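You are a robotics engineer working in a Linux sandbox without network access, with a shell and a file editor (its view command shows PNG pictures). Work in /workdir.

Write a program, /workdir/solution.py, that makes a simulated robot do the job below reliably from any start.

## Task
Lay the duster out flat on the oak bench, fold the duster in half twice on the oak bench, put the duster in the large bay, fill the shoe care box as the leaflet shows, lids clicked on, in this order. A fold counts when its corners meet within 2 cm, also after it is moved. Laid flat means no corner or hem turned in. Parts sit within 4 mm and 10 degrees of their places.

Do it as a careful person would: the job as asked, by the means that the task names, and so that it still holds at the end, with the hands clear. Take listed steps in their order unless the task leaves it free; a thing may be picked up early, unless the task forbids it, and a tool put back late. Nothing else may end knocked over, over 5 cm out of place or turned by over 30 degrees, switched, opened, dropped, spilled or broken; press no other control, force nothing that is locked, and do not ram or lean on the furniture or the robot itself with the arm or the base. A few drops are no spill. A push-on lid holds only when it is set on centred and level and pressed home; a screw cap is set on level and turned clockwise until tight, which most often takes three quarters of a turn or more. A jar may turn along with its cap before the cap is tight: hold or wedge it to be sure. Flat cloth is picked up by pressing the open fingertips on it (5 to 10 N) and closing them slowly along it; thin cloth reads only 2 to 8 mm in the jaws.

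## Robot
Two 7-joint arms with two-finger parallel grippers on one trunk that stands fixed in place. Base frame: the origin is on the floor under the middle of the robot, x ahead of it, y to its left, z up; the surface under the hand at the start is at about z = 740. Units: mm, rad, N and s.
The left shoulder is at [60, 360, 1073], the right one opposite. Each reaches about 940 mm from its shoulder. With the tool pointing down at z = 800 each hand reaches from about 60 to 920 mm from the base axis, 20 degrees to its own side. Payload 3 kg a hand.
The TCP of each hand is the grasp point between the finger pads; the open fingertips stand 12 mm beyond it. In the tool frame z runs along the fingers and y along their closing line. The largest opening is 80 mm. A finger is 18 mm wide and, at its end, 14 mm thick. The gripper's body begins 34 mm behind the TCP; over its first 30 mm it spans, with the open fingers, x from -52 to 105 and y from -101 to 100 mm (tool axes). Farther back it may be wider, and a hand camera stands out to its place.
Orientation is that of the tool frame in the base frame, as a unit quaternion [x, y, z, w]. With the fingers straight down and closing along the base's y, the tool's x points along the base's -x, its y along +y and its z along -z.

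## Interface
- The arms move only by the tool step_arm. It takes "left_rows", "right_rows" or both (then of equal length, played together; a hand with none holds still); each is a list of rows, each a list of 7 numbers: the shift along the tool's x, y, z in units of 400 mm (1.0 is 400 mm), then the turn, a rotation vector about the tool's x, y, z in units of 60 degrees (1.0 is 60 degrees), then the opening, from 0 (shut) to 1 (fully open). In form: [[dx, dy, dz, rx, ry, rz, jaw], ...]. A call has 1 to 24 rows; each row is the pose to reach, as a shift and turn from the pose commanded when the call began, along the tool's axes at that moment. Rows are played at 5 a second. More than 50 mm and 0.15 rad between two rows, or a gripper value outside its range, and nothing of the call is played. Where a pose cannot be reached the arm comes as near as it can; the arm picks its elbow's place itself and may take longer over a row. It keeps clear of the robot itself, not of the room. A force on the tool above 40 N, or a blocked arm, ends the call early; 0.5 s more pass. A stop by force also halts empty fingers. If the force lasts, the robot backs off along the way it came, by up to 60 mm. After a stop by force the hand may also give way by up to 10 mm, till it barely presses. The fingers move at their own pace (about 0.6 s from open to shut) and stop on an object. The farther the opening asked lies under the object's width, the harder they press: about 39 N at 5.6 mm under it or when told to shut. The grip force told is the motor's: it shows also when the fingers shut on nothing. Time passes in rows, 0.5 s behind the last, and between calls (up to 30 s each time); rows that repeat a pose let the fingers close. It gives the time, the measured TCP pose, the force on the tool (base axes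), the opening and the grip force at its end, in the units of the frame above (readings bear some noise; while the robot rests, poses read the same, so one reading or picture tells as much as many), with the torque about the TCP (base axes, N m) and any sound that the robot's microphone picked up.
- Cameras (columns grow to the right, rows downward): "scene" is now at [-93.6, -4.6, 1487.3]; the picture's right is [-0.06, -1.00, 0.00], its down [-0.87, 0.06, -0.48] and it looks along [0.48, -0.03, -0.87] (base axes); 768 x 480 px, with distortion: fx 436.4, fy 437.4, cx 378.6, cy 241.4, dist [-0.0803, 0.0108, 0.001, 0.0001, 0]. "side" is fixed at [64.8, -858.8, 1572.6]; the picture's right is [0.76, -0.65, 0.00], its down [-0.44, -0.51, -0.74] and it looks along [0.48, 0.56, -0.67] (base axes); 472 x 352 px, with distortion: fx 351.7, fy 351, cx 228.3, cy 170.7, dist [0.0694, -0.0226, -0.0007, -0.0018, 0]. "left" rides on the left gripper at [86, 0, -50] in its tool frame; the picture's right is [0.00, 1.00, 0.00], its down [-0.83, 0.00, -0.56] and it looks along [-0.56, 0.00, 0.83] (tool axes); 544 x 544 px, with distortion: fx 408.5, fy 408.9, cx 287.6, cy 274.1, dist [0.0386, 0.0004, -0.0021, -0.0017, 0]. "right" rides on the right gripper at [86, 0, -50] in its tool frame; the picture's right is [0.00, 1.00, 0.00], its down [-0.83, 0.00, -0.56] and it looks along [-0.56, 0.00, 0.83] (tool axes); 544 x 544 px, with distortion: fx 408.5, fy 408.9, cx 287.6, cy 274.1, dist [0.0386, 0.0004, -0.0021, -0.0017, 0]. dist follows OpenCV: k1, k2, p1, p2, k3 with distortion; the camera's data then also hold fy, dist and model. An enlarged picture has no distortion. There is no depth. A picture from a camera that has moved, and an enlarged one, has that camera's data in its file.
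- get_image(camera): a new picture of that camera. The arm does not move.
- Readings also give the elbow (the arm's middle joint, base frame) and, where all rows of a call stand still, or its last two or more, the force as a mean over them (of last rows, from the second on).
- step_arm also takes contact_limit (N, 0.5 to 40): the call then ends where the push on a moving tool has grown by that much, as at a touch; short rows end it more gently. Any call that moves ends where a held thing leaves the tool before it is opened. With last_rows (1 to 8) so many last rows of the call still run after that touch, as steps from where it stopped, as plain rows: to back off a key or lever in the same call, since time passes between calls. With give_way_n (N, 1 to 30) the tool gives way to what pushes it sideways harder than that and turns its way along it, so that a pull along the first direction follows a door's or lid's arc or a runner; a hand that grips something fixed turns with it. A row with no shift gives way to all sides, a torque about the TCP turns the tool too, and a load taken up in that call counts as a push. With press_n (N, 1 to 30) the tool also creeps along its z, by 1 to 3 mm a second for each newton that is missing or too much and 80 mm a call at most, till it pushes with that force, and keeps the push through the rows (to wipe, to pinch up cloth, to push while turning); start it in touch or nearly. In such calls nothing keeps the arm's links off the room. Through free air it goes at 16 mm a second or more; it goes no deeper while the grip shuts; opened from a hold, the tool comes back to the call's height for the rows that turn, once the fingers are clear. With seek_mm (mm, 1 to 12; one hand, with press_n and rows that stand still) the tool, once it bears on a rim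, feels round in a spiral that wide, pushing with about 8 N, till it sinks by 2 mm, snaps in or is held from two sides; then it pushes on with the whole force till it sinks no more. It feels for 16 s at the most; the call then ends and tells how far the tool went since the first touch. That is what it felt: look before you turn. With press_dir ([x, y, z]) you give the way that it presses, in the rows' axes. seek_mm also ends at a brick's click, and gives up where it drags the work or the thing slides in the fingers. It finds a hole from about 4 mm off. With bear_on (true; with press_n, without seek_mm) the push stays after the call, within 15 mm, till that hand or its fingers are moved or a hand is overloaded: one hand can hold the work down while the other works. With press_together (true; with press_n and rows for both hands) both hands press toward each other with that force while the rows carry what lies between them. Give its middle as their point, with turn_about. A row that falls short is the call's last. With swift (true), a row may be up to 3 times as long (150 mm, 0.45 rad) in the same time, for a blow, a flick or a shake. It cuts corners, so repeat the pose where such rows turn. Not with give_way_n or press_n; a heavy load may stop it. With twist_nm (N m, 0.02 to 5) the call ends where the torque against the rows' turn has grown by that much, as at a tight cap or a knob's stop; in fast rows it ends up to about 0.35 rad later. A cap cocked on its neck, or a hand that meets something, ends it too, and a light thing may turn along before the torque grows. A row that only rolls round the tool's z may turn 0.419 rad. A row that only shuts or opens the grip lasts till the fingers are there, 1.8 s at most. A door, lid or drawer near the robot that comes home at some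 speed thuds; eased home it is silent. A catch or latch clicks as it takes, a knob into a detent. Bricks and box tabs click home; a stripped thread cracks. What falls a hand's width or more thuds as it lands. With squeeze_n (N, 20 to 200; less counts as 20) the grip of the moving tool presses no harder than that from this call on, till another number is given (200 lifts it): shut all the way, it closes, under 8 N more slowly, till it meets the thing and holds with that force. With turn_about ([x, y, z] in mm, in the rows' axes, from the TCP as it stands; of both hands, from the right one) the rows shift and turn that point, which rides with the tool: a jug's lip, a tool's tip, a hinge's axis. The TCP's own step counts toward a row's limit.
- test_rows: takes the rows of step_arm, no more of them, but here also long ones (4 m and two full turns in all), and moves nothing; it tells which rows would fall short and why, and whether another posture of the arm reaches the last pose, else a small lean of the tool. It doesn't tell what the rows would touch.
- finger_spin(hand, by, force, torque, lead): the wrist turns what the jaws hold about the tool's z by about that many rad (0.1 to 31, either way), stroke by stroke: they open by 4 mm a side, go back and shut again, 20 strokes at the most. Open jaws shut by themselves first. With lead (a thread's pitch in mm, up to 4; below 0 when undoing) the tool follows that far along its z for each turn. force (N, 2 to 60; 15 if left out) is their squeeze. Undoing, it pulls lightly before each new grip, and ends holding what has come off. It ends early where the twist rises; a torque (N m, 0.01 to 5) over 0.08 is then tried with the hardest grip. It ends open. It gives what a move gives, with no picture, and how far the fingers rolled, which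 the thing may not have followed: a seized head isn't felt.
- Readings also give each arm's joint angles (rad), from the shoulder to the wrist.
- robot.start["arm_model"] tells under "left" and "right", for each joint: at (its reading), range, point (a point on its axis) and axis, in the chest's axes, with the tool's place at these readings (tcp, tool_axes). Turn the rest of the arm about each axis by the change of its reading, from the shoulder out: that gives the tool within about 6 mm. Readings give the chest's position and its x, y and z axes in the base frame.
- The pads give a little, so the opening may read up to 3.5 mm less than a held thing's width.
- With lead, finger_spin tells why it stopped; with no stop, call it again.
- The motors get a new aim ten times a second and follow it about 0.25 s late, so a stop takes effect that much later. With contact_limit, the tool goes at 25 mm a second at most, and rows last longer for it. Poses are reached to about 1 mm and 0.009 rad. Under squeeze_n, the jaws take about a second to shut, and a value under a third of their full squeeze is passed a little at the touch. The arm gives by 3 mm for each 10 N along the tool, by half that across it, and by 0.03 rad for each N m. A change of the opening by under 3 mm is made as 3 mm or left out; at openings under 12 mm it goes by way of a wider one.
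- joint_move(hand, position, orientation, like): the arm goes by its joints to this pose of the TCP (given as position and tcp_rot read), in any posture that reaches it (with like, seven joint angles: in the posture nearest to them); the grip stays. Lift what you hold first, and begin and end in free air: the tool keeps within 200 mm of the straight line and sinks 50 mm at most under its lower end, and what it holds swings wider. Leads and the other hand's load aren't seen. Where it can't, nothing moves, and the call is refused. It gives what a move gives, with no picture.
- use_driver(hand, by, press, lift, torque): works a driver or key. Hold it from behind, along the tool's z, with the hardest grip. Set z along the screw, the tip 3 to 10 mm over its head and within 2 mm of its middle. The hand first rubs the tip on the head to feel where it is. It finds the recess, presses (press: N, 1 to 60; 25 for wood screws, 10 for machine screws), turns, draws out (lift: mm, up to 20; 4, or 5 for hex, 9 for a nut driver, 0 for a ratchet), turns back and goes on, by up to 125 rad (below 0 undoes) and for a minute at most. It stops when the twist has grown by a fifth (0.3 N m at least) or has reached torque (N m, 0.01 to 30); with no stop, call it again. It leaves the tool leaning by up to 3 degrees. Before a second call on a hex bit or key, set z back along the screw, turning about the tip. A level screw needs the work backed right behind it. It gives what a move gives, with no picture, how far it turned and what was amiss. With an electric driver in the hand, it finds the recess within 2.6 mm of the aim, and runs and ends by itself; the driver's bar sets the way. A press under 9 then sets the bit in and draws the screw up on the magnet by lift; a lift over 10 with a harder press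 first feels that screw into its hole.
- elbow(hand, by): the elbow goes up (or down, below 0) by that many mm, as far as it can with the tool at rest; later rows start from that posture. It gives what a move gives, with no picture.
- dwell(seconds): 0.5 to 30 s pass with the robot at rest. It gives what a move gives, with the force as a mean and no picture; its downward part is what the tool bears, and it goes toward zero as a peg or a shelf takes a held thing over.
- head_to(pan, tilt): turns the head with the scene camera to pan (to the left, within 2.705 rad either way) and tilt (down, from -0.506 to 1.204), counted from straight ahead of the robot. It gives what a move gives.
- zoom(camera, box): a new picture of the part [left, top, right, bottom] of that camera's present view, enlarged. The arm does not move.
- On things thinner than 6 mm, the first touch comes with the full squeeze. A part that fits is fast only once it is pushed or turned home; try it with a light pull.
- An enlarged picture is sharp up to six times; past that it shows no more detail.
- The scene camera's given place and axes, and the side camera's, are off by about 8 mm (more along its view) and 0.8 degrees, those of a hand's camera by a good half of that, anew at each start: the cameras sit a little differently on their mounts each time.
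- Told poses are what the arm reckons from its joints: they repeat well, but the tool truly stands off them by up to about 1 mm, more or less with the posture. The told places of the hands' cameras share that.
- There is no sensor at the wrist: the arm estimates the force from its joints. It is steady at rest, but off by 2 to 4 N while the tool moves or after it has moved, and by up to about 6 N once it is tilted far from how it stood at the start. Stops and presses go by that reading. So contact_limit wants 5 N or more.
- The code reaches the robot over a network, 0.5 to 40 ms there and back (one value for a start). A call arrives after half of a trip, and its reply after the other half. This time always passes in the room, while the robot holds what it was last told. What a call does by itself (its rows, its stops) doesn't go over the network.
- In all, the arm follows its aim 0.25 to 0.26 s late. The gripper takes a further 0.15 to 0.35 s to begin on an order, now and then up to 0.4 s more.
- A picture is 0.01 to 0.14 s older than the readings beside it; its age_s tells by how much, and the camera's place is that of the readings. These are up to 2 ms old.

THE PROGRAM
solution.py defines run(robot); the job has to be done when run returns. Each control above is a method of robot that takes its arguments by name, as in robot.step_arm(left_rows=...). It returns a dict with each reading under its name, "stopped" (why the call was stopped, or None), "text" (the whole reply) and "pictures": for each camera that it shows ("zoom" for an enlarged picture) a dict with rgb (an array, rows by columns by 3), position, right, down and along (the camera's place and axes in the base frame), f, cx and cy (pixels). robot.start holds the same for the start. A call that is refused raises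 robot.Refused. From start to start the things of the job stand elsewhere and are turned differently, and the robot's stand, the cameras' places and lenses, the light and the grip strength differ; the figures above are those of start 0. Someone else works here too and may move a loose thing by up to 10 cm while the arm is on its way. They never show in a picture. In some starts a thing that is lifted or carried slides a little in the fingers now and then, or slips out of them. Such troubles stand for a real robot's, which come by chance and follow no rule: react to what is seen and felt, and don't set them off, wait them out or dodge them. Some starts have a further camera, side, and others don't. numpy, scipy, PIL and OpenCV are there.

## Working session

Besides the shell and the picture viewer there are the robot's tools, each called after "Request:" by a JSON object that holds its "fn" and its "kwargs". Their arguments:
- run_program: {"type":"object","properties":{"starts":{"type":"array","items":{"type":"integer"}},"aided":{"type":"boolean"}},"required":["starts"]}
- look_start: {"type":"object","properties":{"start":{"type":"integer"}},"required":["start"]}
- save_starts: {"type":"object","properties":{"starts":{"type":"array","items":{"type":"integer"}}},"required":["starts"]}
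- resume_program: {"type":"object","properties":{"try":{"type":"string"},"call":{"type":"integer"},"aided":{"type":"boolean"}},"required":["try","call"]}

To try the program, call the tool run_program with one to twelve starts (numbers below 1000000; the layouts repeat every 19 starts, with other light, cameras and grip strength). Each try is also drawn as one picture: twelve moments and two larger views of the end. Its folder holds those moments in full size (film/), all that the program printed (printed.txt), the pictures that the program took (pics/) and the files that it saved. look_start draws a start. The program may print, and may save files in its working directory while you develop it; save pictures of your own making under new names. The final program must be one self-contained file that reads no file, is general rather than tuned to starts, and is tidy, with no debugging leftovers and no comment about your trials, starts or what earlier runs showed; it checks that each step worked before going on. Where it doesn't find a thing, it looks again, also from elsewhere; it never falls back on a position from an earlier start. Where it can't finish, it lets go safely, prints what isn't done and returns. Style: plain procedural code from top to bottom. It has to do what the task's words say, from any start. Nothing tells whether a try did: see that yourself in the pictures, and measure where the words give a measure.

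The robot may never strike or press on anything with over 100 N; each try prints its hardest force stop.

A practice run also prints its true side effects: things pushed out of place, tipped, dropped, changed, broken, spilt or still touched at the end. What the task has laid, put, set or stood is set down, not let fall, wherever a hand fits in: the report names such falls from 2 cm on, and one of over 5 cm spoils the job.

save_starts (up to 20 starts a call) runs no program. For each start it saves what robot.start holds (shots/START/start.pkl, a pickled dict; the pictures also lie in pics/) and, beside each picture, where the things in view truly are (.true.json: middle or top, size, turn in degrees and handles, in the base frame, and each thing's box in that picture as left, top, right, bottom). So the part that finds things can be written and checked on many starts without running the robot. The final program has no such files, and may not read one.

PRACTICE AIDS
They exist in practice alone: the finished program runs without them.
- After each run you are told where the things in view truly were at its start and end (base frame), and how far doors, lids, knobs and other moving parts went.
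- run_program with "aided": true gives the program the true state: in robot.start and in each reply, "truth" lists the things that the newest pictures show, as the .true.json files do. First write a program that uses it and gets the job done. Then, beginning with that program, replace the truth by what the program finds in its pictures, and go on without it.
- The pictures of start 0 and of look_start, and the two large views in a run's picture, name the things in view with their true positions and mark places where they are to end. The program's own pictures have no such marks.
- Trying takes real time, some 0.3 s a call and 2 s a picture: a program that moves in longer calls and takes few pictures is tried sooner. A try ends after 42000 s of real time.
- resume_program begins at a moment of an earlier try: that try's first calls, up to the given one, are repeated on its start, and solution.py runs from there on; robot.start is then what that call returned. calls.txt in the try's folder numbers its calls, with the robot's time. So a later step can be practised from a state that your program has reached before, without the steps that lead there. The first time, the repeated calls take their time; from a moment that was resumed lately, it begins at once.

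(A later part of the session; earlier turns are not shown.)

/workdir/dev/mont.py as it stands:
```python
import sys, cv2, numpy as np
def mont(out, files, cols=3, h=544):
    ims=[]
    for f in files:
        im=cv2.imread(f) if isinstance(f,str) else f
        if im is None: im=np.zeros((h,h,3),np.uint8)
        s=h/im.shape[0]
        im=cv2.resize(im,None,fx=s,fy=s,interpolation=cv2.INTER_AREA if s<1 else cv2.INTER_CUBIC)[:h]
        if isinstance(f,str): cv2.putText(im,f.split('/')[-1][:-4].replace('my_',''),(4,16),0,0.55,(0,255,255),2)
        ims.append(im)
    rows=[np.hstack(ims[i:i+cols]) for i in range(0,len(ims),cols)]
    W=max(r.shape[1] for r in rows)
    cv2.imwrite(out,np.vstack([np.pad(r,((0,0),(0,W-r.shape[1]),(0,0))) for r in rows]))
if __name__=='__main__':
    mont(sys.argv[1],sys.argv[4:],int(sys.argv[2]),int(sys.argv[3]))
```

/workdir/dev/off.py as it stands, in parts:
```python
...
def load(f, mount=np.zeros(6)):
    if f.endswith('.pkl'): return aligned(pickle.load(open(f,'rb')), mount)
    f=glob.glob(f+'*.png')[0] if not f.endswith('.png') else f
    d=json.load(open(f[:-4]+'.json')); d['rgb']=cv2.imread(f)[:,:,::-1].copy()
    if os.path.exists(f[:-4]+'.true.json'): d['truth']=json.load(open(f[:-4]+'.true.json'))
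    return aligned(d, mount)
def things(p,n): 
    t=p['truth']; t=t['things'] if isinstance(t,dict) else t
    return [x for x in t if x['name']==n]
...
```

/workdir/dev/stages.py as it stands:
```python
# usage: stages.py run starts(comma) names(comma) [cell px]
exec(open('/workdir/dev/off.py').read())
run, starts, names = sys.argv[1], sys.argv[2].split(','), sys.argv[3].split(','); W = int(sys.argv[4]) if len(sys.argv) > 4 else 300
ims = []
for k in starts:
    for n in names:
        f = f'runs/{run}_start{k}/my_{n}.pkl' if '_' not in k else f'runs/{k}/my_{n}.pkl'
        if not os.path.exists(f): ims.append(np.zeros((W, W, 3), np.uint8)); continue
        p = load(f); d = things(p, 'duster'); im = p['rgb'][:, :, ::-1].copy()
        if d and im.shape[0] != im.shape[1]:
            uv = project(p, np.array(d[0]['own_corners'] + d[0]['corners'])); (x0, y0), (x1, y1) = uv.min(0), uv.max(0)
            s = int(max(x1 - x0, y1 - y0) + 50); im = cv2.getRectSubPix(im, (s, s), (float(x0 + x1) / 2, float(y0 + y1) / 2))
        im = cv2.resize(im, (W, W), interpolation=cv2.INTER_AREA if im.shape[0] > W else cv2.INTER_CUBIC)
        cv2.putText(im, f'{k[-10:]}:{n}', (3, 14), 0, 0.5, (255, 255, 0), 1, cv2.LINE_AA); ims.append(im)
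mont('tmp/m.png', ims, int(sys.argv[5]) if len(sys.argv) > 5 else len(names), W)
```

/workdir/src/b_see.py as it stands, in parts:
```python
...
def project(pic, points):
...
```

Request:
{"fn": "run_program", "kwargs": {"starts": [0,1,2,3,6,9,11,12,15], "aided": true}}

```text
start 0: the program ran to its end; ended at 119 s after 67 calls; force stops 1, the hardest at 40 N; side effects: none; picture: runs/024_start0/film.png
truly, at the start (base frame, mm): duster middle [439.0, -38.0, 758.0], its own corners [[504.0, -127.0, 757.0], [449.0, -74.0, 741.0], [364.0, -21.0, 741.0], [402.0, -136.0, 746.0]], 27% lying open; oak bench top [645.0, -62.0, 740.0], turned -90.0 degrees; large bay top [488.0, -406.0, 748.0], turned -96.0 degrees; shoe care box middle [550.0, -412.0, 758.0], turned -96.0 degrees; polish tin middle [471.0, 247.0, 755.0], turned -94.0 degrees; polish tin middle [482.0, 397.0, 755.0], turned -94.0 degrees; polish tin middle [476.0, 322.0, 755.0], turned -94.0 degrees; polish dauber middle [692.0, 326.0, 790.0], turned -94.0 degrees; polish dauber middle [697.0, 386.0, 790.0], turned -94.0 degrees; shining brush middle [631.0, 270.0, 763.0], turned -94.0 degrees; polish lid middle [561.0, 316.0, 750.0], turned -94.0 degrees; polish lid middle [555.0, 241.0, 750.0], turned -94.0 degrees; polish lid middle [567.0, 390.0, 750.0], turned -94.0 degrees; polish tray middle [576.0, 315.0, 756.0], turned -94.0 degrees; shoe care leaflet middle [775.0, -62.0, 873.0], turned -90.0 degrees
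truly, at the end (base frame, mm): duster middle [486.0, -409.0, 759.0], its own corners [[585.0, -360.0, 768.0], [551.0, -350.0, 752.0], [541.0, -342.0, 751.0], [544.0, -409.0, 755.0]], 27% lying open; oak bench top [645.0, -62.0, 740.0], turned -90.0 degrees; large bay top [488.0, -406.0, 748.0], turned -96.0 degrees; shoe care box middle [550.0, -412.0, 758.0], turned -96.0 degrees; polish tin middle [471.0, 247.0, 755.0], turned -94.0 degrees; polish tin middle [482.0, 397.0, 755.0], turned -94.0 degrees; polish tin middle [476.0, 322.0, 755.0], turned -94.0 degrees; polish dauber middle [692.0, 326.0, 790.0], turned -94.0 degrees; polish dauber middle [697.0, 386.0, 790.0], turned -94.0 degrees; shining brush middle [631.0, 270.0, 763.0], turned -94.0 degrees; polish lid middle [561.0, 316.0, 750.0], turned -94.0 degrees; polish lid middle [555.0, 241.0, 750.0], turned -94.0 degrees; polish lid middle [567.0, 390.0, 750.0], turned -94.0 degrees; polish tray middle [576.0, 315.0, 756.0], turned -94.0 degrees; yellow t-shirt middle [742.0, 549.0, 772.0], its own corners (two of the hem, then the upper outer ends) [[821.0, 553.0, 741.0], [749.0, 545.0, 741.0], [693.0, 648.0, 741.0], [796.0, 472.0, 741.0]], the middle of its top edge [658.0, 572.0, 745.0], 20% lying open

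start 1: the program ran to its end; ended at 126 s after 66 calls; force stops 0; side effects: none; picture: runs/024_start1/film.png
truly, at the start (base frame, mm): duster middle [539.0, -138.0, 758.0], its own corners [[604.0, -227.0, 757.0], [549.0, -174.0, 741.0], [464.0, -121.0, 741.0], [502.0, -236.0, 746.0]], 27% lying open; oak bench top [745.0, -162.0, 740.0], turned -90.0 degrees; large bay top [546.0, -499.0, 748.0], turned -82.0 degrees; shoe care box middle [608.0, -490.0, 758.0], turned -82.0 degrees; polish tin middle [563.0, 116.0, 755.0], turned -91.0 degrees; polish tin middle [564.0, 266.0, 755.0], turned -91.0 degrees; polish tin middle [564.0, 191.0, 755.0], turned -91.0 degrees; polish dauber middle [779.0, 209.0, 790.0], turned -91.0 degrees; polish dauber middle [779.0, 269.0, 790.0], turned -91.0 degrees; shining brush middle [721.0, 149.0, 763.0], turned -91.0 degrees; polish lid middle [649.0, 190.0, 750.0], turned -91.0 degrees; polish lid middle [648.0, 115.0, 750.0], turned -91.0 degrees; polish lid middle [649.0, 265.0, 750.0], turned -91.0 degrees; polish tray middle [664.0, 190.0, 756.0], turned -91.0 degrees
truly, at the end (base frame, mm): duster middle [560.0, -460.0, 764.0], its own corners [[488.0, -451.0, 754.0], [549.0, -355.0, 760.0], [593.0, -328.0, 744.0], [484.0, -448.0, 755.0]], 28% lying open; oak bench top [745.0, -162.0, 740.0], turned -90.0 degrees; large bay top [546.0, -499.0, 748.0], turned -82.0 degrees; shoe care box middle [608.0, -490.0, 758.0], turned -82.0 degrees; polish tin middle [563.0, 116.0, 755.0], turned -91.0 degrees; polish tin middle [564.0, 266.0, 755.0], turned -91.0 degrees; polish tin middle [564.0, 191.0, 755.0], turned -91.0 degrees; polish dauber middle [779.0, 209.0, 790.0], turned -91.0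 degrees; polish dauber middle [779.0, 269.0, 790.0], turned -91.0 degrees; shining brush middle [721.0, 149.0, 763.0], turned -91.0 degrees; polish lid middle [649.0, 190.0, 750.0], turned -91.0 degrees; polish lid middle [648.0, 115.0, 750.0], turned -91.0 degrees; polish lid middle [649.0, 265.0, 750.0], turned -91.0 degrees; polish tray middle [664.0, 190.0, 756.0], turned -91.0 degrees; yellow t-shirt middle [842.0, 449.0, 772.0], its own corners (two of the hem, then the upper outer ends) [[921.0, 453.0, 741.0], [849.0, 445.0, 741.0], [793.0, 548.0, 741.0], [897.0, 372.0, 741.0]], the middle of its top edge [758.0, 472.0, 745.0], 20% lying open

start 2: the program ran to its end; ended at 118 s after 66 calls; force stops 0; side effects: none; picture: runs/024_start2/film.png
truly, at the start (base frame, mm): duster middle [539.0, 62.0, 758.0], its own corners [[604.0, -27.0, 757.0], [549.0, 26.0, 741.0], [464.0, 79.0, 741.0], [502.0, -36.0, 746.0]], 27% lying open; oak bench top [745.0, 38.0, 740.0], turned -90.0 degrees; large bay top [617.0, -260.0, 748.0], turned -98.0 degrees; shoe care box middle [679.0, -268.0, 758.0], turned -98.0 degrees; polish tin middle [560.0, 293.0, 755.0], turned -90.0 degrees; polish tin middle [560.0, 443.0, 755.0], turned -90.0 degrees; polish tin middle [560.0, 368.0, 755.0], turned -90.0 degrees; polish dauber middle [775.0, 388.0, 790.0], turned -90.0 degrees; polish dauber middle [775.0, 448.0, 790.0], turned -90.0 degrees; shining brush middle [718.0, 328.0, 763.0], turned -90.0 degrees; polish lid middle [645.0, 368.0, 750.0], turned -90.0 degrees; polish lid middle [645.0, 293.0, 750.0], turned -90.0 degrees; polish lid middle [645.0, 443.0, 750.0], turned -90.0 degrees; shoe care leaflet middle [875.0, 38.0, 873.0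], turned -90.0 degrees
truly, at the end (base frame, mm): duster middle [612.0, -252.0, 756.0], its own corners [[697.0, -214.0, 756.0], [659.0, -187.0, 753.0], [695.0, -211.0, 755.0], [683.0, -207.0, 762.0]], 27% lying open; oak bench top [745.0, 38.0, 740.0], turned -90.0 degrees; large bay top [617.0, -260.0, 748.0], turned -98.0 degrees; shoe care box middle [679.0, -268.0, 758.0], turned -98.0 degrees; polish tin middle [560.0, 293.0, 755.0], turned -90.0 degrees; polish tin middle [560.0, 443.0, 755.0], turned -90.0 degrees; polish tin middle [560.0, 368.0, 755.0], turned -90.0 degrees; polish dauber middle [775.0, 388.0, 790.0], turned -90.0 degrees; polish dauber middle [775.0, 448.0, 790.0], turned -90.0 degrees; shining brush middle [718.0, 328.0, 763.0], turned -90.0 degrees; polish lid middle [645.0, 368.0, 750.0], turned -90.0 degrees; polish lid middle [645.0, 293.0, 750.0], turned -90.0 degrees; polish lid middle [645.0, 443.0, 750.0], turned -90.0 degrees; polish tray middle [660.0, 368.0, 756.0], turned -90.0 degrees; yellow t-shirt middle [842.0, 649.0, 772.0], its own corners (two of the hem, then the upper outer ends) [[921.0, 653.0, 741.0], [849.0, 645.0, 741.0], [793.0, 748.0, 741.0], [896.0, 572.0, 741.0]], the middle of its top edge [758.0, 672.0, 745.0], 20% lying open

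start 3: the program ran to its end; ended at 121 s after 66 calls; force stops 0; side effects: none; picture: runs/024_start3/film.png
truly, at the start (base frame, mm): duster middle [539.0, -38.0, 758.0], its own corners [[604.0, -127.0, 757.0], [549.0, -74.0, 741.0], [464.0, -21.0, 741.0], [502.0, -136.0, 746.0]], 27% lying open; oak bench top [745.0, -62.0, 740.0], turned -90.0 degrees; large bay top [568.0, -354.0, 748.0], turned -105.0 degrees; shoe care box middle [629.0, -370.0, 758.0], turned -105.0 degrees; polish tin middle [574.0, 218.0, 755.0], turned -91.0 degrees; polish tin middle [576.0, 368.0, 755.0], turned -91.0 degrees; polish tin middle [575.0, 293.0, 755.0], turned -91.0 degrees; polish dauber middle [790.0, 310.0, 790.0], turned -91.0 degrees; polish dauber middle [791.0, 370.0, 790.0], turned -91.0 degrees; shining brush middle [733.0, 251.0, 763.0], turned -91.0 degrees; polish lid middle [660.0, 292.0, 750.0], turned -91.0 degrees; polish lid middle [659.0, 217.0, 750.0], turned -91.0 degrees; polish lid middle [661.0, 367.0, 750.0], turned -91.0 degrees; polish tray middle [675.0, 292.0, 756.0], turned -91.0 degrees; shoe care leaflet middle [875.0, -62.0, 873.0], turned -90.0 degrees
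truly, at the end (base frame, mm): duster middle [581.0, -317.0, 760.0], its own corners [[507.0, -306.0, 750.0], [621.0, -240.0, 741.0], [613.0, -209.0, 741.0], [529.0, -267.0, 749.0]], 29% lying open; oak bench top [745.0, -62.0, 740.0], turned -90.0 degrees; large bay top [568.0, -354.0, 748.0], turned -105.0 degrees; shoe care box middle [629.0, -370.0, 758.0], turned -105.0 degrees; polish tin middle [574.0, 218.0, 755.0], turned -91.0 degrees; polish tin middle [576.0, 368.0, 755.0], turned -91.0 degrees; polish tin middle [575.0, 293.0, 755.0], turned -91.0 degrees; polish dauber middle [790.0, 310.0, 790.0], turned -91.0 degrees; polish dauber middle [791.0, 370.0, 790.0], turned -91.0 degrees; shining brush middle [733.0, 251.0, 763.0], turned -91.0 degrees; polish lid middle [660.0, 292.0, 750.0], turned -91.0 degrees; polish lid middle [659.0, 217.0, 750.0], turned -91.0 degrees; polish lid middle [661.0, 367.0, 750.0], turned -91.0 degrees; polish tray middle [675.0, 292.0, 756.0], turned -91.0 degrees; yellow t-shirt middle [842.0, 549.0, 772.0], its own corners (two of the hem, then the upper outer ends) [[921.0, 553.0, 741.0], [849.0, 545.0, 741.0], [793.0, 648.0, 741.0], [896.0, 472.0, 741.0]], the middle of its top edge [758.0, 572.0, 745.0], 20% lying open

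start 6: the program ran to its end; ended at 126 s after 66 calls; force stops 1, the hardest at 40 N; side effects: none; picture: runs/024_start6/film.png
truly, at the start (base frame, mm): duster middle [439.0, 12.0, 758.0], its own corners [[504.0, -77.0, 757.0], [449.0, -24.0, 741.0], [364.0, 29.0, 741.0], [402.0, -86.0, 746.0]], 27% lying open; oak bench top [645.0, -12.0, 740.0], turned -90.0 degrees; large bay top [481.0, -314.0, 748.0], turned -121.0 degrees; shoe care box middle [535.0, -346.0, 758.0], turned -121.0 degrees; polish tin middle [474.0, 269.0, 755.0], turned -90.0 degrees; polish tin middle [473.0, 419.0, 755.0], turned -90.0 degrees; polish tin middle [473.0, 344.0, 755.0], turned -90.0 degrees; polish dauber middle [688.0, 366.0, 790.0], turned -90.0 degrees; polish dauber middle [688.0, 426.0, 790.0], turned -90.0 degrees; shining brush middle [632.0, 305.0, 763.0], turned -90.0 degrees; polish lid middle [558.0, 344.0, 750.0], turned -90.0 degrees; polish lid middle [559.0, 269.0, 750.0], turned -90.0 degrees; polish lid middle [558.0, 419.0, 750.0], turned -90.0 degrees; polish tray middle [573.0, 345.0, 756.0], turned -90.0 degrees; shoe care leaflet middle [775.0, -12.0, 873.0], turned -90.0 degrees
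truly, at the end (base frame, mm): duster middle [483.0, -308.0, 758.0], its own corners [[579.0, -296.0, 749.0], [570.0, -266.0, 752.0], [577.0, -269.0, 750.0], [553.0, -312.0, 749.0]], 25% lying open; oak bench top [645.0, -12.0, 740.0], turned -90.0 degrees; large bay top [481.0, -314.0, 748.0], turned -121.0 degrees; shoe care box middle [535.0, -346.0, 758.0], turned -121.0 degrees; polish tin middle [474.0, 269.0, 755.0], turned -90.0 degrees; polish tin middle [473.0, 419.0, 755.0], turned -90.0 degrees; polish tin middle [473.0, 344.0, 755.0], turned -90.0 degrees; polish dauber middle [688.0, 366.0, 790.0], turned -90.0 degrees; polish dauber middle [688.0, 426.0, 790.0], turned -90.0 degrees; shining brush middle [632.0, 305.0, 763.0], turned -90.0 degrees; polish lid middle [558.0, 344.0, 750.0], turned -90.0 degrees; polish lid middle [559.0, 269.0, 750.0], turned -90.0 degrees; polish lid middle [558.0, 419.0, 750.0], turned -90.0 degrees; polish tray middle [573.0, 345.0, 756.0], turned -90.0 degrees; yellow t-shirt middle [742.0, 599.0, 772.0], its own corners (two of the hem, then the upper outer ends) [[821.0, 603.0, 741.0], [749.0, 595.0, 741.0], [693.0, 698.0, 741.0], [796.0, 522.0, 741.0]], the middle of its top edge [658.0, 622.0, 745.0], 20% lying open

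start 9: the program ran to its end; ended at 132 s after 66 calls; force stops 0; side effects: none; picture: runs/024_start9/film.png
truly, at the start (base frame, mm): duster middle [489.0, 62.0, 758.0], its own corners [[554.0, -27.0, 757.0], [499.0, 26.0, 741.0], [414.0, 79.0, 741.0], [452.0, -36.0, 746.0]], 27% lying open; oak bench top [695.0, 38.0, 740.0], turned -90.0 degrees; large bay top [555.0, -264.0, 748.0], turned -121.0 degrees; shoe care box middle [609.0, -296.0, 758.0], turned -121.0 degrees; polish tin middle [538.0, 334.0, 755.0], turned -93.0 degrees; polish tin middle [546.0, 484.0, 755.0], turned -93.0 degrees; polish tin middle [542.0, 409.0, 755.0], turned -93.0 degrees; polish dauber middle [758.0, 418.0, 790.0], turned -93.0 degrees; polish dauber middle [761.0, 478.0, 790.0], turned -93.0 degrees; shining brush middle [698.0, 361.0, 763.0], turned -93.0 degrees; polish lid middle [627.0, 405.0, 750.0], turned -93.0 degrees; polish lid middle [623.0, 330.0, 750.0], turned -93.0 degrees; polish lid middle [631.0, 480.0, 750.0], turned -93.0 degrees; polish tray middle [642.0, 404.0, 756.0], turned -93.0 degrees; shoe care leaflet middle [835.0, 43.0, 873.0], turned -90.0 degrees
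truly, at the end (base frame, mm): duster middle [555.0, -268.0, 754.0], its own corners [[638.0, -253.0, 773.0], [633.0, -226.0, 764.0], [654.0, -239.0, 762.0], [623.0, -253.0, 749.0]], 26% lying open; oak bench top [695.0, 38.0, 740.0], turned -90.0 degrees; large bay top [555.0, -264.0, 748.0], turned -121.0 degrees; shoe care box middle [609.0, -296.0, 758.0], turned -121.0 degrees; polish tin middle [538.0, 334.0, 755.0], turned -93.0 degrees; polish tin middle [546.0, 484.0, 755.0], turned -93.0 degrees; polish tin middle [542.0, 409.0, 755.0], turned -93.0 degrees; polish dauber middle [758.0, 418.0, 790.0], turned -93.0 degrees; polish dauber middle [761.0, 478.0, 790.0], turned -93.0 degrees; shining brush middle [698.0, 361.0, 763.0], turned -93.0 degrees; polish lid middle [627.0, 405.0, 750.0], turned -93.0 degrees; polish lid middle [623.0, 330.0, 750.0], turned -93.0 degrees; polish lid middle [631.0, 480.0, 750.0], turned -93.0 degrees; polish tray middle [642.0, 404.0, 756.0], turned -93.0 degrees; yellow t-shirt middle [792.0, 649.0, 772.0], its own corners (two of the hem, then the upper outer ends) [[871.0, 653.0, 741.0], [799.0, 645.0, 741.0], [743.0, 748.0, 741.0], [846.0, 572.0, 741.0]], the middle of its top edge [708.0, 672.0, 745.0], 20% lying open

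start 11: the program ran to its end; ended at 133 s after 74 calls; force stops 1, the hardest at 40 N; side effects: none; picture: runs/024_start11/film.png
truly, at the start (base frame, mm): duster middle [439.0, -88.0, 758.0], its own corners [[504.0, -177.0, 757.0], [449.0, -124.0, 741.0], [364.0, -71.0, 741.0], [402.0, -186.0, 746.0]], 27% lying open; oak bench top [645.0, -112.0, 740.0], turned -90.0 degrees; large bay top [478.0, -354.0, 748.0], turned -117.0 degrees; shoe care box middle [534.0, -382.0, 758.0], turned -117.0 degrees; polish tin middle [478.0, 170.0, 755.0], turned -87.0 degrees; polish tin middle [470.0, 319.0, 755.0], turned -87.0 degrees; polish tin middle [474.0, 245.0, 755.0], turned -87.0 degrees; polish dauber middle [688.0, 276.0, 790.0], turned -87.0 degrees; polish dauber middle [685.0, 336.0, 790.0], turned -87.0 degrees; shining brush middle [634.0, 213.0, 763.0], turned -87.0 degrees; polish lid middle [559.0, 249.0, 750.0], turned -87.0 degrees; polish lid middle [563.0, 174.0, 750.0], turned -87.0 degrees; polish lid middle [555.0, 324.0, 750.0], turned -87.0 degrees; polish tray middle [574.0, 250.0, 756.0], turned -87.0 degrees; shoe care leaflet middle [775.0, -112.0, 873.0], turned -90.0 degrees
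truly, at the end (base frame, mm): duster middle [483.0, -312.0, 761.0], its own corners [[473.0, -255.0, 781.0], [487.0, -194.0, 798.0], [492.0, -194.0, 770.0], [457.0, -281.0, 768.0]], 26% lying open; oak bench top [645.0, -112.0, 740.0], turned -90.0 degrees; large bay top [478.0, -356.0, 748.0], turned -117.0 degrees; shoe care box middle [534.0, -384.0, 758.0], turned -117.0 degrees; polish tin middle [478.0, 170.0, 755.0], turned -87.0 degrees; polish tin middle [470.0, 319.0, 755.0], turned -87.0 degrees; polish tin middle [474.0, 245.0, 755.0], turned -87.0 degrees; polish dauber middle [688.0, 276.0, 790.0], turned -87.0 degrees; polish dauber middle [685.0, 336.0, 790.0], turned -87.0 degrees; shining brush middle [634.0, 213.0, 763.0], turned -87.0 degrees; polish lid middle [559.0, 249.0, 750.0], turned -87.0 degrees; polish lid middle [563.0, 174.0, 750.0], turned -87.0 degrees; polish lid middle [555.0, 324.0, 750.0], turned -87.0 degrees; polish tray middle [574.0, 250.0, 756.0], turned -87.0 degrees; yellow t-shirt middle [742.0, 499.0, 772.0], its own corners (two of the hem, then the upper outer ends) [[821.0, 503.0, 741.0], [749.0, 495.0, 741.0], [693.0, 598.0, 741.0], [797.0, 422.0, 741.0]], the middle of its top edge [658.0, 522.0, 745.0], 20% lying open; shoe care leaflet middle [775.0, -112.0, 873.0], turned -90.0 degrees

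start 12: the program ran to its end; ended at 100 s after 56 calls; force stops 5, the hardest at 40 N; side effects: none; picture: runs/024_start12/film.png
truly, at the start (base frame, mm): duster middle [439.0, -138.0, 758.0], its own corners [[504.0, -227.0, 757.0], [449.0, -174.0, 741.0], [364.0, -121.0, 741.0], [402.0, -236.0, 746.0]], 27% lying open; oak bench top [645.0, -162.0, 740.0], turned -90.0 degrees; large bay top [458.0, -450.0, 748.0], turned -115.0 degrees; shoe care box middle [515.0, -475.0, 758.0], turned -115.0 degrees; polish tin middle [458.0, 122.0, 755.0], turned -94.0 degrees; polish tin middle [469.0, 272.0, 755.0], turned -94.0 degrees; polish tin middle [464.0, 197.0, 755.0], turned -94.0 degrees; polish dauber middle [680.0, 201.0, 790.0], turned -94.0 degrees; polish dauber middle [684.0, 261.0, 790.0], turned -94.0 degrees; shining brush middle [618.0, 145.0, 763.0], turned -94.0 degrees; polish lid middle [549.0, 190.0, 750.0], turned -94.0 degrees; polish lid middle [543.0, 116.0, 750.0], turned -94.0 degrees; polish lid middle [554.0, 265.0, 750.0], turned -94.0 degrees; shoe care leaflet middle [788.0, -174.0, 873.0], turned -92.0 degrees; polish tray middle [563.0, 189.0, 756.0], turned -94.0 degrees
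truly, at the end (base frame, mm): duster middle [439.0, -156.0, 743.0], its own corners [[292.0, -91.0, 742.0], [298.0, -92.0, 741.0], [591.0, -96.0, 741.0], [575.0, -93.0, 742.0]], 50% lying open; oak bench top [645.0, -162.0, 740.0], turned -90.0 degrees; large bay top [458.0, -450.0, 748.0], turned -115.0 degrees; shoe care box middle [515.0, -475.0, 758.0], turned -115.0 degrees; polish tin middle [458.0, 122.0, 755.0], turned -94.0 degrees; polish tin middle [469.0, 272.0, 755.0], turned -94.0 degrees; polish tin middle [464.0, 197.0, 755.0], turned -94.0 degrees; polish dauber middle [680.0, 201.0, 790.0], turned -94.0 degrees; polish dauber middle [684.0, 261.0, 790.0], turned -94.0 degrees; shining brush middle [618.0, 145.0, 763.0], turned -94.0 degrees; polish lid middle [549.0, 190.0, 750.0], turned -94.0 degrees; polish lid middle [543.0, 116.0, 750.0], turned -94.0 degrees; polish lid middle [554.0, 265.0, 750.0], turned -94.0 degrees; polish tray middle [563.0, 189.0, 756.0], turned -94.0 degrees; shoe care leaflet middle [788.0, -174.0, 873.0], turned -92.0 degrees

start 15: the program ran to its end; ended at 118 s after 66 calls; force stops 0; side effects: none; picture: runs/024_start15/film.png
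truly, at the start (base frame, mm): duster middle [589.0, 12.0, 758.0], its own corners [[654.0, -77.0, 757.0], [599.0, -23.0, 741.0], [514.0, 29.0, 741.0], [552.0, -86.0, 746.0]], 27% lying open; oak bench top [795.0, -12.0, 740.0], turned -90.0 degrees; large bay top [605.0, -251.0, 748.0], turned -112.0 degrees; shoe care box middle [664.0, -274.0, 758.0], turned -112.0 degrees; polish tin middle [608.0, 295.0, 755.0], turned -98.0 degrees; polish tin middle [629.0, 443.0, 755.0], turned -98.0 degrees; polish tin middle [619.0, 369.0, 755.0], turned -98.0 degrees; polish dauber middle [835.0, 359.0, 790.0], turned -98.0 degrees; polish dauber middle [843.0, 418.0, 790.0], turned -98.0 degrees; shining brush middle [770.0, 307.0, 763.0], turned -98.0 degrees; polish lid middle [703.0, 357.0, 750.0], turned -98.0 degrees; polish lid middle [692.0, 283.0, 750.0], turned -98.0 degrees; polish lid middle [713.0, 431.0, 750.0], turned -98.0 degrees; polish tray middle [718.0, 355.0, 756.0], turned -98.0 degrees
truly, at the end (base frame, mm): duster middle [597.0, -254.0, 757.0], its own corners [[684.0, -219.0, 752.0], [657.0, -195.0, 756.0], [666.0, -202.0, 755.0], [688.0, -212.0, 762.0]], 26% lying open; oak bench top [795.0, -12.0, 740.0], turned -90.0 degrees; large bay top [605.0, -251.0, 748.0], turned -112.0 degrees; shoe care box middle [664.0, -274.0, 758.0], turned -112.0 degrees; polish tin middle [608.0, 295.0, 755.0], turned -98.0 degrees; polish tin middle [629.0, 443.0, 755.0], turned -98.0 degrees; polish tin middle [619.0, 369.0, 755.0], turned -98.0 degrees; polish dauber middle [835.0, 359.0, 790.0], turned -98.0 degrees; polish dauber middle [843.0, 418.0, 790.0], turned -98.0 degrees; shining brush middle [770.0, 307.0, 763.0], turned -98.0 degrees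; polish lid middle [703.0, 357.0, 750.0], turned -98.0 degrees; polish lid middle [692.0, 283.0, 750.0], turned -98.0 degrees; polish lid middle [713.0, 431.0, 750.0], turned -98.0 degrees; polish tray middle [718.0, 355.0, 756.0], turned -98.0 degrees; yellow t-shirt middle [892.0, 599.0, 772.0], its own corners (two of the hem, then the upper outer ends) [[971.0, 604.0, 741.0], [899.0, 595.0, 741.0], [843.0, 698.0, 741.0], [946.0, 522.0, 741.0]], the middle of its top edge [808.0, 622.0, 745.0], 20% lying open
```

```bash
cd /workdir && for k in 0 1 2 3 6 9 11 12 15; do echo "== $k"; grep -E "VARIANT|span|CLOTH [bcf]|ERR|END [0-9]|pinch[12]|reach|Stuck|Error|stopped in.*40" runs/024_start$k/log.txt | cut -d' ' -f2- | cut -c1-150;  grep -h "pinch" runs/024_start$k/log.txt | awk '{print $(NF-1)}' | tr '\n' ' '; echo; done; python3 dev/stages.py 024 0,1,2,3,6,9,11,12,15 c,f,g2,h1,i,m 200 12
```

```text
== 0
VARIANT 36 44 0 7
span 255 240.3 [1.8,2.2] [[1.2,-5.8,0.00],[1.9,3.8,-0.90]]
CLOTH b [[589,128,744],[317,172,741],[272,-119,745],[564,-119,741]] 0.90 762.0
span 267 226.3 [2.3,2.2] [[2.8,-6.3,-0.60],[0.70,5.2,0.70]]
CLOTH c [[560,119,747],[282,152,741],[290,-142,746],[575,-106,741]] 0.95 757.0
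  TEXT stopped in row 4 (left hand): the force on the tool passed its limit at 40 N (the readings are from after the stop); the commanded pose is now 
CLOTH f [[586,-45,741],[550,6,742],[285,11,741],[317,-36,741]] 0.52 772.0
ERR1 [-36.0,51.0,1.0] [-32.0,47.0,0.00]
ERR2 [[0.00,0.00,0.00],[-10.0,30.0,1.0],[-11.0,46.0,0.00],[-54.0,-2.0,9.0]] xy 64 3d 65
END 40 xy 67 3d 67 [[44.0,-18.0,17.0],[10.0,-8.0,1.0],[0.00,0.00,0.00],[3.0,-67.0,4.0]] [[-71,-56,15],[47,-93,12],[91,55,20],[-51,85,20]]
1.8 2.2 2.3 2.2 1.6 2.3 3.1 2.2 7.9 
== 1
VARIANT 36 60 0 7
span 255 240.4 [1.8,2.0] [[0.70,-6.0,-0.40],[1.0,3.5,-0.10]]
CLOTH b [[672,7,741],[401,41,741],[372,-253,746],[665,-246,741]] 0.92 760.0
span 267 229.8 [2.0,2.0] [[-0.10,-5.7,1.0],[0.30,3.5,0.70]]
CLOTH c [[663,-3,742],[384,29,741],[390,-265,747],[684,-240,745]] 0.94 766.0
CLOTH f [[387,-69,741],[381,-76,741],[675,-73,741],[668,-68,746]] 0.50 755.0
ERR1 [-6.0,-7.0,0.00] [7.0,-5.0,-5.0]
ERR2 [[-55.0,109.0,3.0],[-50.0,11.0,2.0],[0.00,0.00,0.00],[-61.0,115.0,6.0]] xy 130 3d 130
END 50 xy 162 3d 162 [[-105.0,-123.0,10.0],[-44.0,-27.0,16.0],[0.00,0.00,0.00],[-109.0,-120.0,11.0]] [[-60,-78,1],[37,-53,12],[78,150,-6],[11,135,7]]
1.8 2.0 2.0 8.4 2.2 2.4 10.2 4.2 2.8 
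== 2
VARIANT 36 76 0 7
span 255 240.0 [1.8,2.1] [[-1.4,-3.0,-0.60],[0.20,3.1,0.20]]
CLOTH b [[676,159,741],[404,193,741],[372,-101,746],[664,-89,741]] 0.91 762.0
span 267 230.8 [2.2,2.2] [[-1.0,-4.5,0.10],[1.0,3.6,0.50]]
CLOTH c [[662,141,747],[383,178,741],[389,-117,746],[677,-80,741]] 0.96 758.0
CLOTH f [[685,-13,741],[650,12,741],[396,12,741],[410,5,741]] 0.50 759.0
ERR1 [-35.0,25.0,0.00] [-14.0,7.0,0.00]
ERR2 [[0.00,0.00,0.00],[-2.0,33.0,3.0],[-4.0,20.0,5.0],[-35.0,23.0,3.0]] xy 42 3d 42
END 60 xy 47 3d 47 [[38.0,-27.0,3.0],[0.00,0.00,0.00],[36.0,-24.0,2.0],[24.0,-20.0,9.0]] [[-78,-60,13],[73,-64,1],[70,63,10],[-81,70,19]]
1.8 2.1 2.2 9.0 1.6 2.6 8.3 7.7 4.2 
== 3
VARIANT 44 44 8 5
span 255 238.9 [1.8,2.2] [[0.20,-4.0,-0.80],[-0.40,2.8,0.60]]
CLOTH b [[690,93,744],[417,150,741],[376,-142,747],[665,-135,741]] 0.90 762.0
span 267 224.6 [1.2,2.2] [[-1.7,-8.1,0.10],[1.7,5.8,0.30]]
CLOTH c [[672,143,741],[379,132,741],[389,-160,747],[675,-130,741]] 1.0 754.0
CLOTH f [[391,34,744],[392,25,741],[687,29,741],[674,31,741]] 0.50 754.0
ERR1 [1.0,-9.0,-3.0] [13.0,-2.0,0.00]
ERR2 [[0.00,0.00,0.00],[35.0,-81.0,0.00],[58.0,-73.0,0.00],[18.0,-15.0,0.00]] xy 93 3d 93
END 40 xy 144 3d 144 [[-114.0,-66.0,9.0],[0.00,0.00,0.00],[-8.0,31.0,0.00],[-92.0,-27.0,8.0]] [[-70,-62,8],[17,-59,14],[73,109,28],[4,151,-7]]
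1.8 2.2 1.5 2.2 2.4 2.4 2.2 3.9 1.9 
== 6
VARIANT 44 60 8 5
span 255 245.7 [1.8,2.3] [[2.1,-6.0,-0.40],[0.70,3.6,-0.40]]
CLOTH b [[580,149,753],[300,191,741],[280,-104,746],[570,-85,741]] 0.93 764.0
span 267 222.4 [1.9,1.9] [[0.60,-8.9,0.70],[1.6,8.3,-1.3]]
CLOTH c [[559,151,743],[283,182,741],[289,-112,747],[582,-90,741]] 0.96 759.0
  TEXT stopped in row 4 (left hand): the force on the tool passed its limit at 40 N (the readings are from after the stop); the commanded pose is now 
CLOTH f [[585,2,741],[593,17,741],[298,1,741],[305,0,742]] 0.50 759.0
ERR1 [8.0,15.0,0.00] [-7.0,1.0,-1.0]
ERR2 [[0.00,0.00,0.00],[16.0,20.0,1.0],[16.0,19.0,0.00],[-34.0,16.0,9.0]] xy 50 3d 51
END 50 xy 49 3d 49 [[0.00,0.00,0.00],[-9.0,30.0,3.0],[-2.0,27.0,1.0],[-26.0,-16.0,0.00]] [[-65,-53,10],[56,-68,2],[58,87,2],[-75,78,18]]
1.8 2.3 1.9 2.0 2.2 2.6 7.2 5.8 3.8 
== 9
VARIANT 44 76 8 5
span 255 240.5 [1.8,2.0] [[-1.5,-3.4,0.00],[-0.30,4.2,-0.50]]
CLOTH b [[625,145,753],[348,192,741],[323,-102,747],[615,-93,741]] 0.93 768.0
span 267 224.4 [1.8,2.0] [[0.60,-3.2,1.9],[-1.0,5.5,0.20]]
CLOTH c [[618,199,744],[328,179,741],[342,-112,747],[627,-79,741]] 1.0 752.0
CLOTH f [[633,3,745],[630,8,741],[335,3,741],[349,4,743]] 0.51 754.0
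ERR1 [-3.0,5.0,-4.0] [-14.0,-1.0,-2.0]
ERR2 [[-14.0,-16.0,6.0],[0.00,0.00,0.00],[-1.0,-6.0,1.0],[-44.0,-8.0,1.0]] xy 45 3d 45
END 60 xy 34 3d 36 [[15.0,0.00,24.0],[10.0,27.0,15.0],[31.0,14.0,13.0],[0.00,0.00,0.00]] [[-60,-75,3],[65,-80,1],[71,72,14],[-73,68,2]]
1.8 2.0 1.8 2.0 2.8 2.2 3.5 4.5 4.5 
== 11
VARIANT 52 44 8 10
  TEXT stopped in row 4 (right hand): the force on the tool passed its limit at 40 N (the readings are from after the stop); the commanded pose is now
pinch1 right [439.1,-178.2,753.8] F [-4.0,-0.90,6.5] open 0.00 20.4
pinch2 right [443.0,-175.3,753.8] F [-1.6,1.3,6.8] open 2.4 28.6
span 255 240.7 [1.8,2.4] [[-0.30,-5.1,0.90],[-2.9,4.0,-0.20]]
CLOTH b [[588,64,746],[317,104,741],[273,-189,745],[564,-184,741]] 0.91 762.0
span 267 232.4 [2.4,2.4] [[-0.10,-3.2,0.70],[-2.5,1.5,0.10]]
CLOTH c [[582,54,748],[301,94,741],[287,-201,747],[578,-180,741]] 0.92 758.0
CLOTH f [[320,-22,742],[280,-43,741],[573,-23,741],[550,-17,741]] 0.47 768.0
ERR1 [-40.0,-21.0,-1.0] [23.0,-6.0,0.00]
ERR2 [[14.0,141.0,6.0],[0.00,0.00,0.00],[53.0,-45.0,0.00],[-28.0,138.0,2.0]] xy 200 3d 200
END 40 xy 94 3d 97 [[16.0,26.0,13.0],[30.0,87.0,30.0],[35.0,87.0,2.0],[0.00,0.00,0.00]] [[-70,-59,8],[15,-65,11],[54,93,11],[-65,146,50]]
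1.8 0.00 0.00 2.4 2.4 2.4 3.3 2.4 2.4 2.4 2.1 
== 12
VARIANT 52 60 8 10
span 255 236.3 [1.9,2.0] [[2.0,-3.4,0.20],[-0.70,2.6,-1.6]]
CLOTH b [[578,10,741],[314,43,741],[273,-248,746],[564,-239,741]] 0.89 764.0
span 267 233.9 [1.9,2.0] [[2.4,-1.8,1.6],[0.80,3.1,-0.40]]
CLOTH c [[580,37,741],[291,33,741],[288,-259,746],[577,-235,741]] 1.0 755.0
  TEXT stopped in row 4 (right hand): the force on the tool passed its limit at 40 N (the readings are from after the stop); the commanded pose is now
  TEXT stopped in row 4 (right hand): the force on the tool passed its limit at 40 N (the readings are from after the stop); the commanded pose is now
pinch1 left [435.9,21.8,754.3] F [3.1,0.70,2.2] open 2.6 40.8
pinch1 right [433.7,-233.1,755.3] F [2.1,-0.20,2.3] open 3.1 7.1
CLOTH f [[289,-86,741],[297,-90,741],[590,-87,741],[573,-85,741]] 0.50 756.0
ERR1 [8.0,-4.0,0.00] [17.0,-2.0,0.00]
  TEXT stopped in row 4 (right hand): the force on the tool passed its limit at 40 N (the readings are from after the stop); the commanded pose is now
  TEXT stopped in row 4 (right hand): the force on the tool passed its limit at 40 N (the readings are from after the stop); the commanded pose is now
pinch1 left [437.7,-99.4,756.6] F [1.9,2.5,2.0] open 50.5 0.50
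pinch1 right [438.5,-215.2,756.0] F [-0.30,-0.60,0.20] open 43.9 0.10
  TEXT stopped in row 4 (right hand): the force on the tool passed its limit at 40 N (the readings are from after the stop); the commanded pose is now
pinch2 left [437.4,-100.7,756.5] F [1.6,2.2,2.5] open 50.5 0.10
pinch2 right [438.6,-214.3,755.8] F [-0.70,0.00,-0.30] open 49.8 0.10
   raise Stuck('no pinch')
no pinch
1.9 2.0 1.9 2.2 22.3 26.4 2.6 3.1 43.9 48.6 50.5 43.9 50.5 49.8 z=759, in Stuck('no no 
== 15
VARIANT 52 76 8 10
span 255 241.6 [1.7,2.3] [[1.8,-4.1,-1.1],[0.40,3.6,0.40]]
CLOTH b [[726,149,743],[449,198,741],[425,-97,747],[715,-81,741]] 0.91 763.0
span 267 219.1 [1.9,2.3] [[1.3,-5.8,0.20],[1.0,3.3,-0.10]]
CLOTH c [[716,213,741],[428,191,741],[441,-100,747],[729,-63,741]] 0.99 752.0
CLOTH f [[738,11,741],[721,21,741],[427,29,741],[457,-4,741]] 0.53 757.0
ERR1 [-17.0,10.0,0.00] [-30.0,33.0,0.00]
ERR2 [[0.00,0.00,0.00],[15.0,49.0,1.0],[6.0,44.0,0.00],[-54.0,7.0,8.0]] xy 81 3d 81
END 60 xy 36 3d 36 [[0.00,0.00,0.00],[-27.0,24.0,4.0],[-18.0,17.0,3.0],[4.0,7.0,10.0]] [[-55,-83,7],[76,-70,2],[61,66,14],[-93,47,1]]
1.9 2.3 1.9 10.1 2.3 2.3 3.4 4.4 4.2 
```

View /workdir/tmp/m.png

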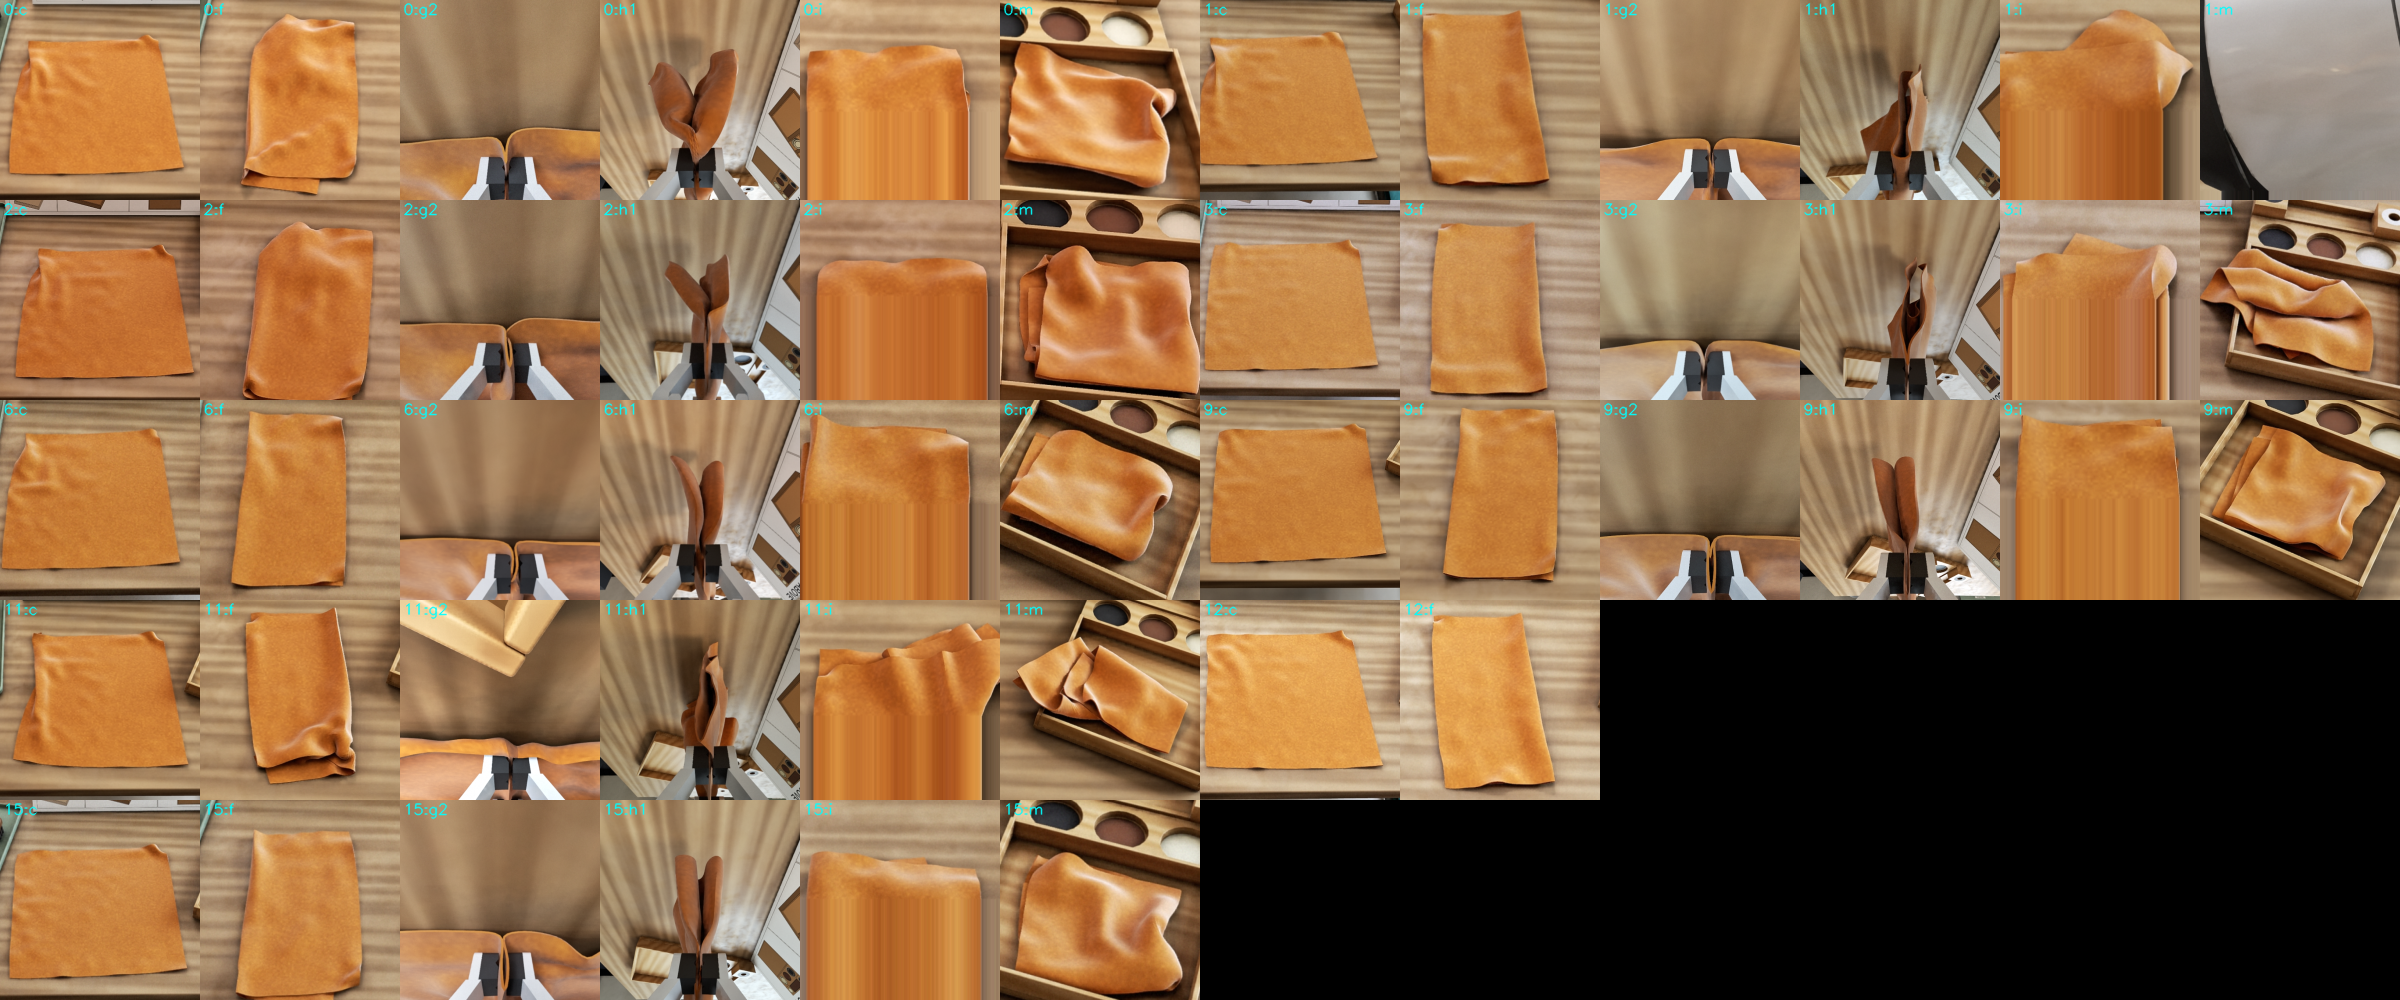

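```bash
cd /workdir
cat > tmp/t10.py <<'E'
exec(open('/workdir/dev/off.py').read())
ims=[]
for n in 'abc':
  for k in (1,2,3,6,9,11):
    p=load(f'runs/024_start{k}/my_{n}.pkl'); d=things(p,'duster')
    if not d: ims.append(np.zeros((270,270,3),np.uint8)); continue
    c=np.array(d[0]['own_corners']); uv=project(p,c[0] if n!='a' else c[1:].mean(0)); s=150 if n!='a' else 330
    im=cv2.resize(cv2.getRectSubPix(p['rgb'][:,:,::-1].copy(),(s,s),(float(uv[0]),float(uv[1]+(25 if n!='a' else -30)))),(270,270),interpolation=cv2.INTER_CUBIC)
    if n!='a': cv2.circle(im,(135,135-45),3,(255,0,0),-1)
    ims.append(im)
mont('tmp/m.png',ims,6,270)
E
python3 tmp/t10.py; ls runs/019_start2 | head -40 | tr '\n' ' '; python3 dev/mont.py tmp/m2.png 2 544 runs/019_start2/my_zcloth.png runs/019_start2/my_cloth.png
```

```text
calls.txt film film.png log.txt my_box.pkl my_box.png my_brush.pkl my_brush.png my_call0.pkl my_call0.png my_call1.pkl my_call1.png my_call2.pkl my_call2.png my_calr0.pkl my_calr0.png my_calr1.pkl my_calr1.png my_calr2.pkl my_calr2.png my_cloth.pkl my_cloth.png my_dauber.pkl my_dauber.png my_lid.pkl my_lid.png my_scene.pkl my_scene.png my_tin.pkl my_tin.png my_zbox.pkl my_zbox.png my_zcloth.pkl my_zcloth.png my_ztray.pkl my_ztray.png pics printed.txt solution.py 
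```

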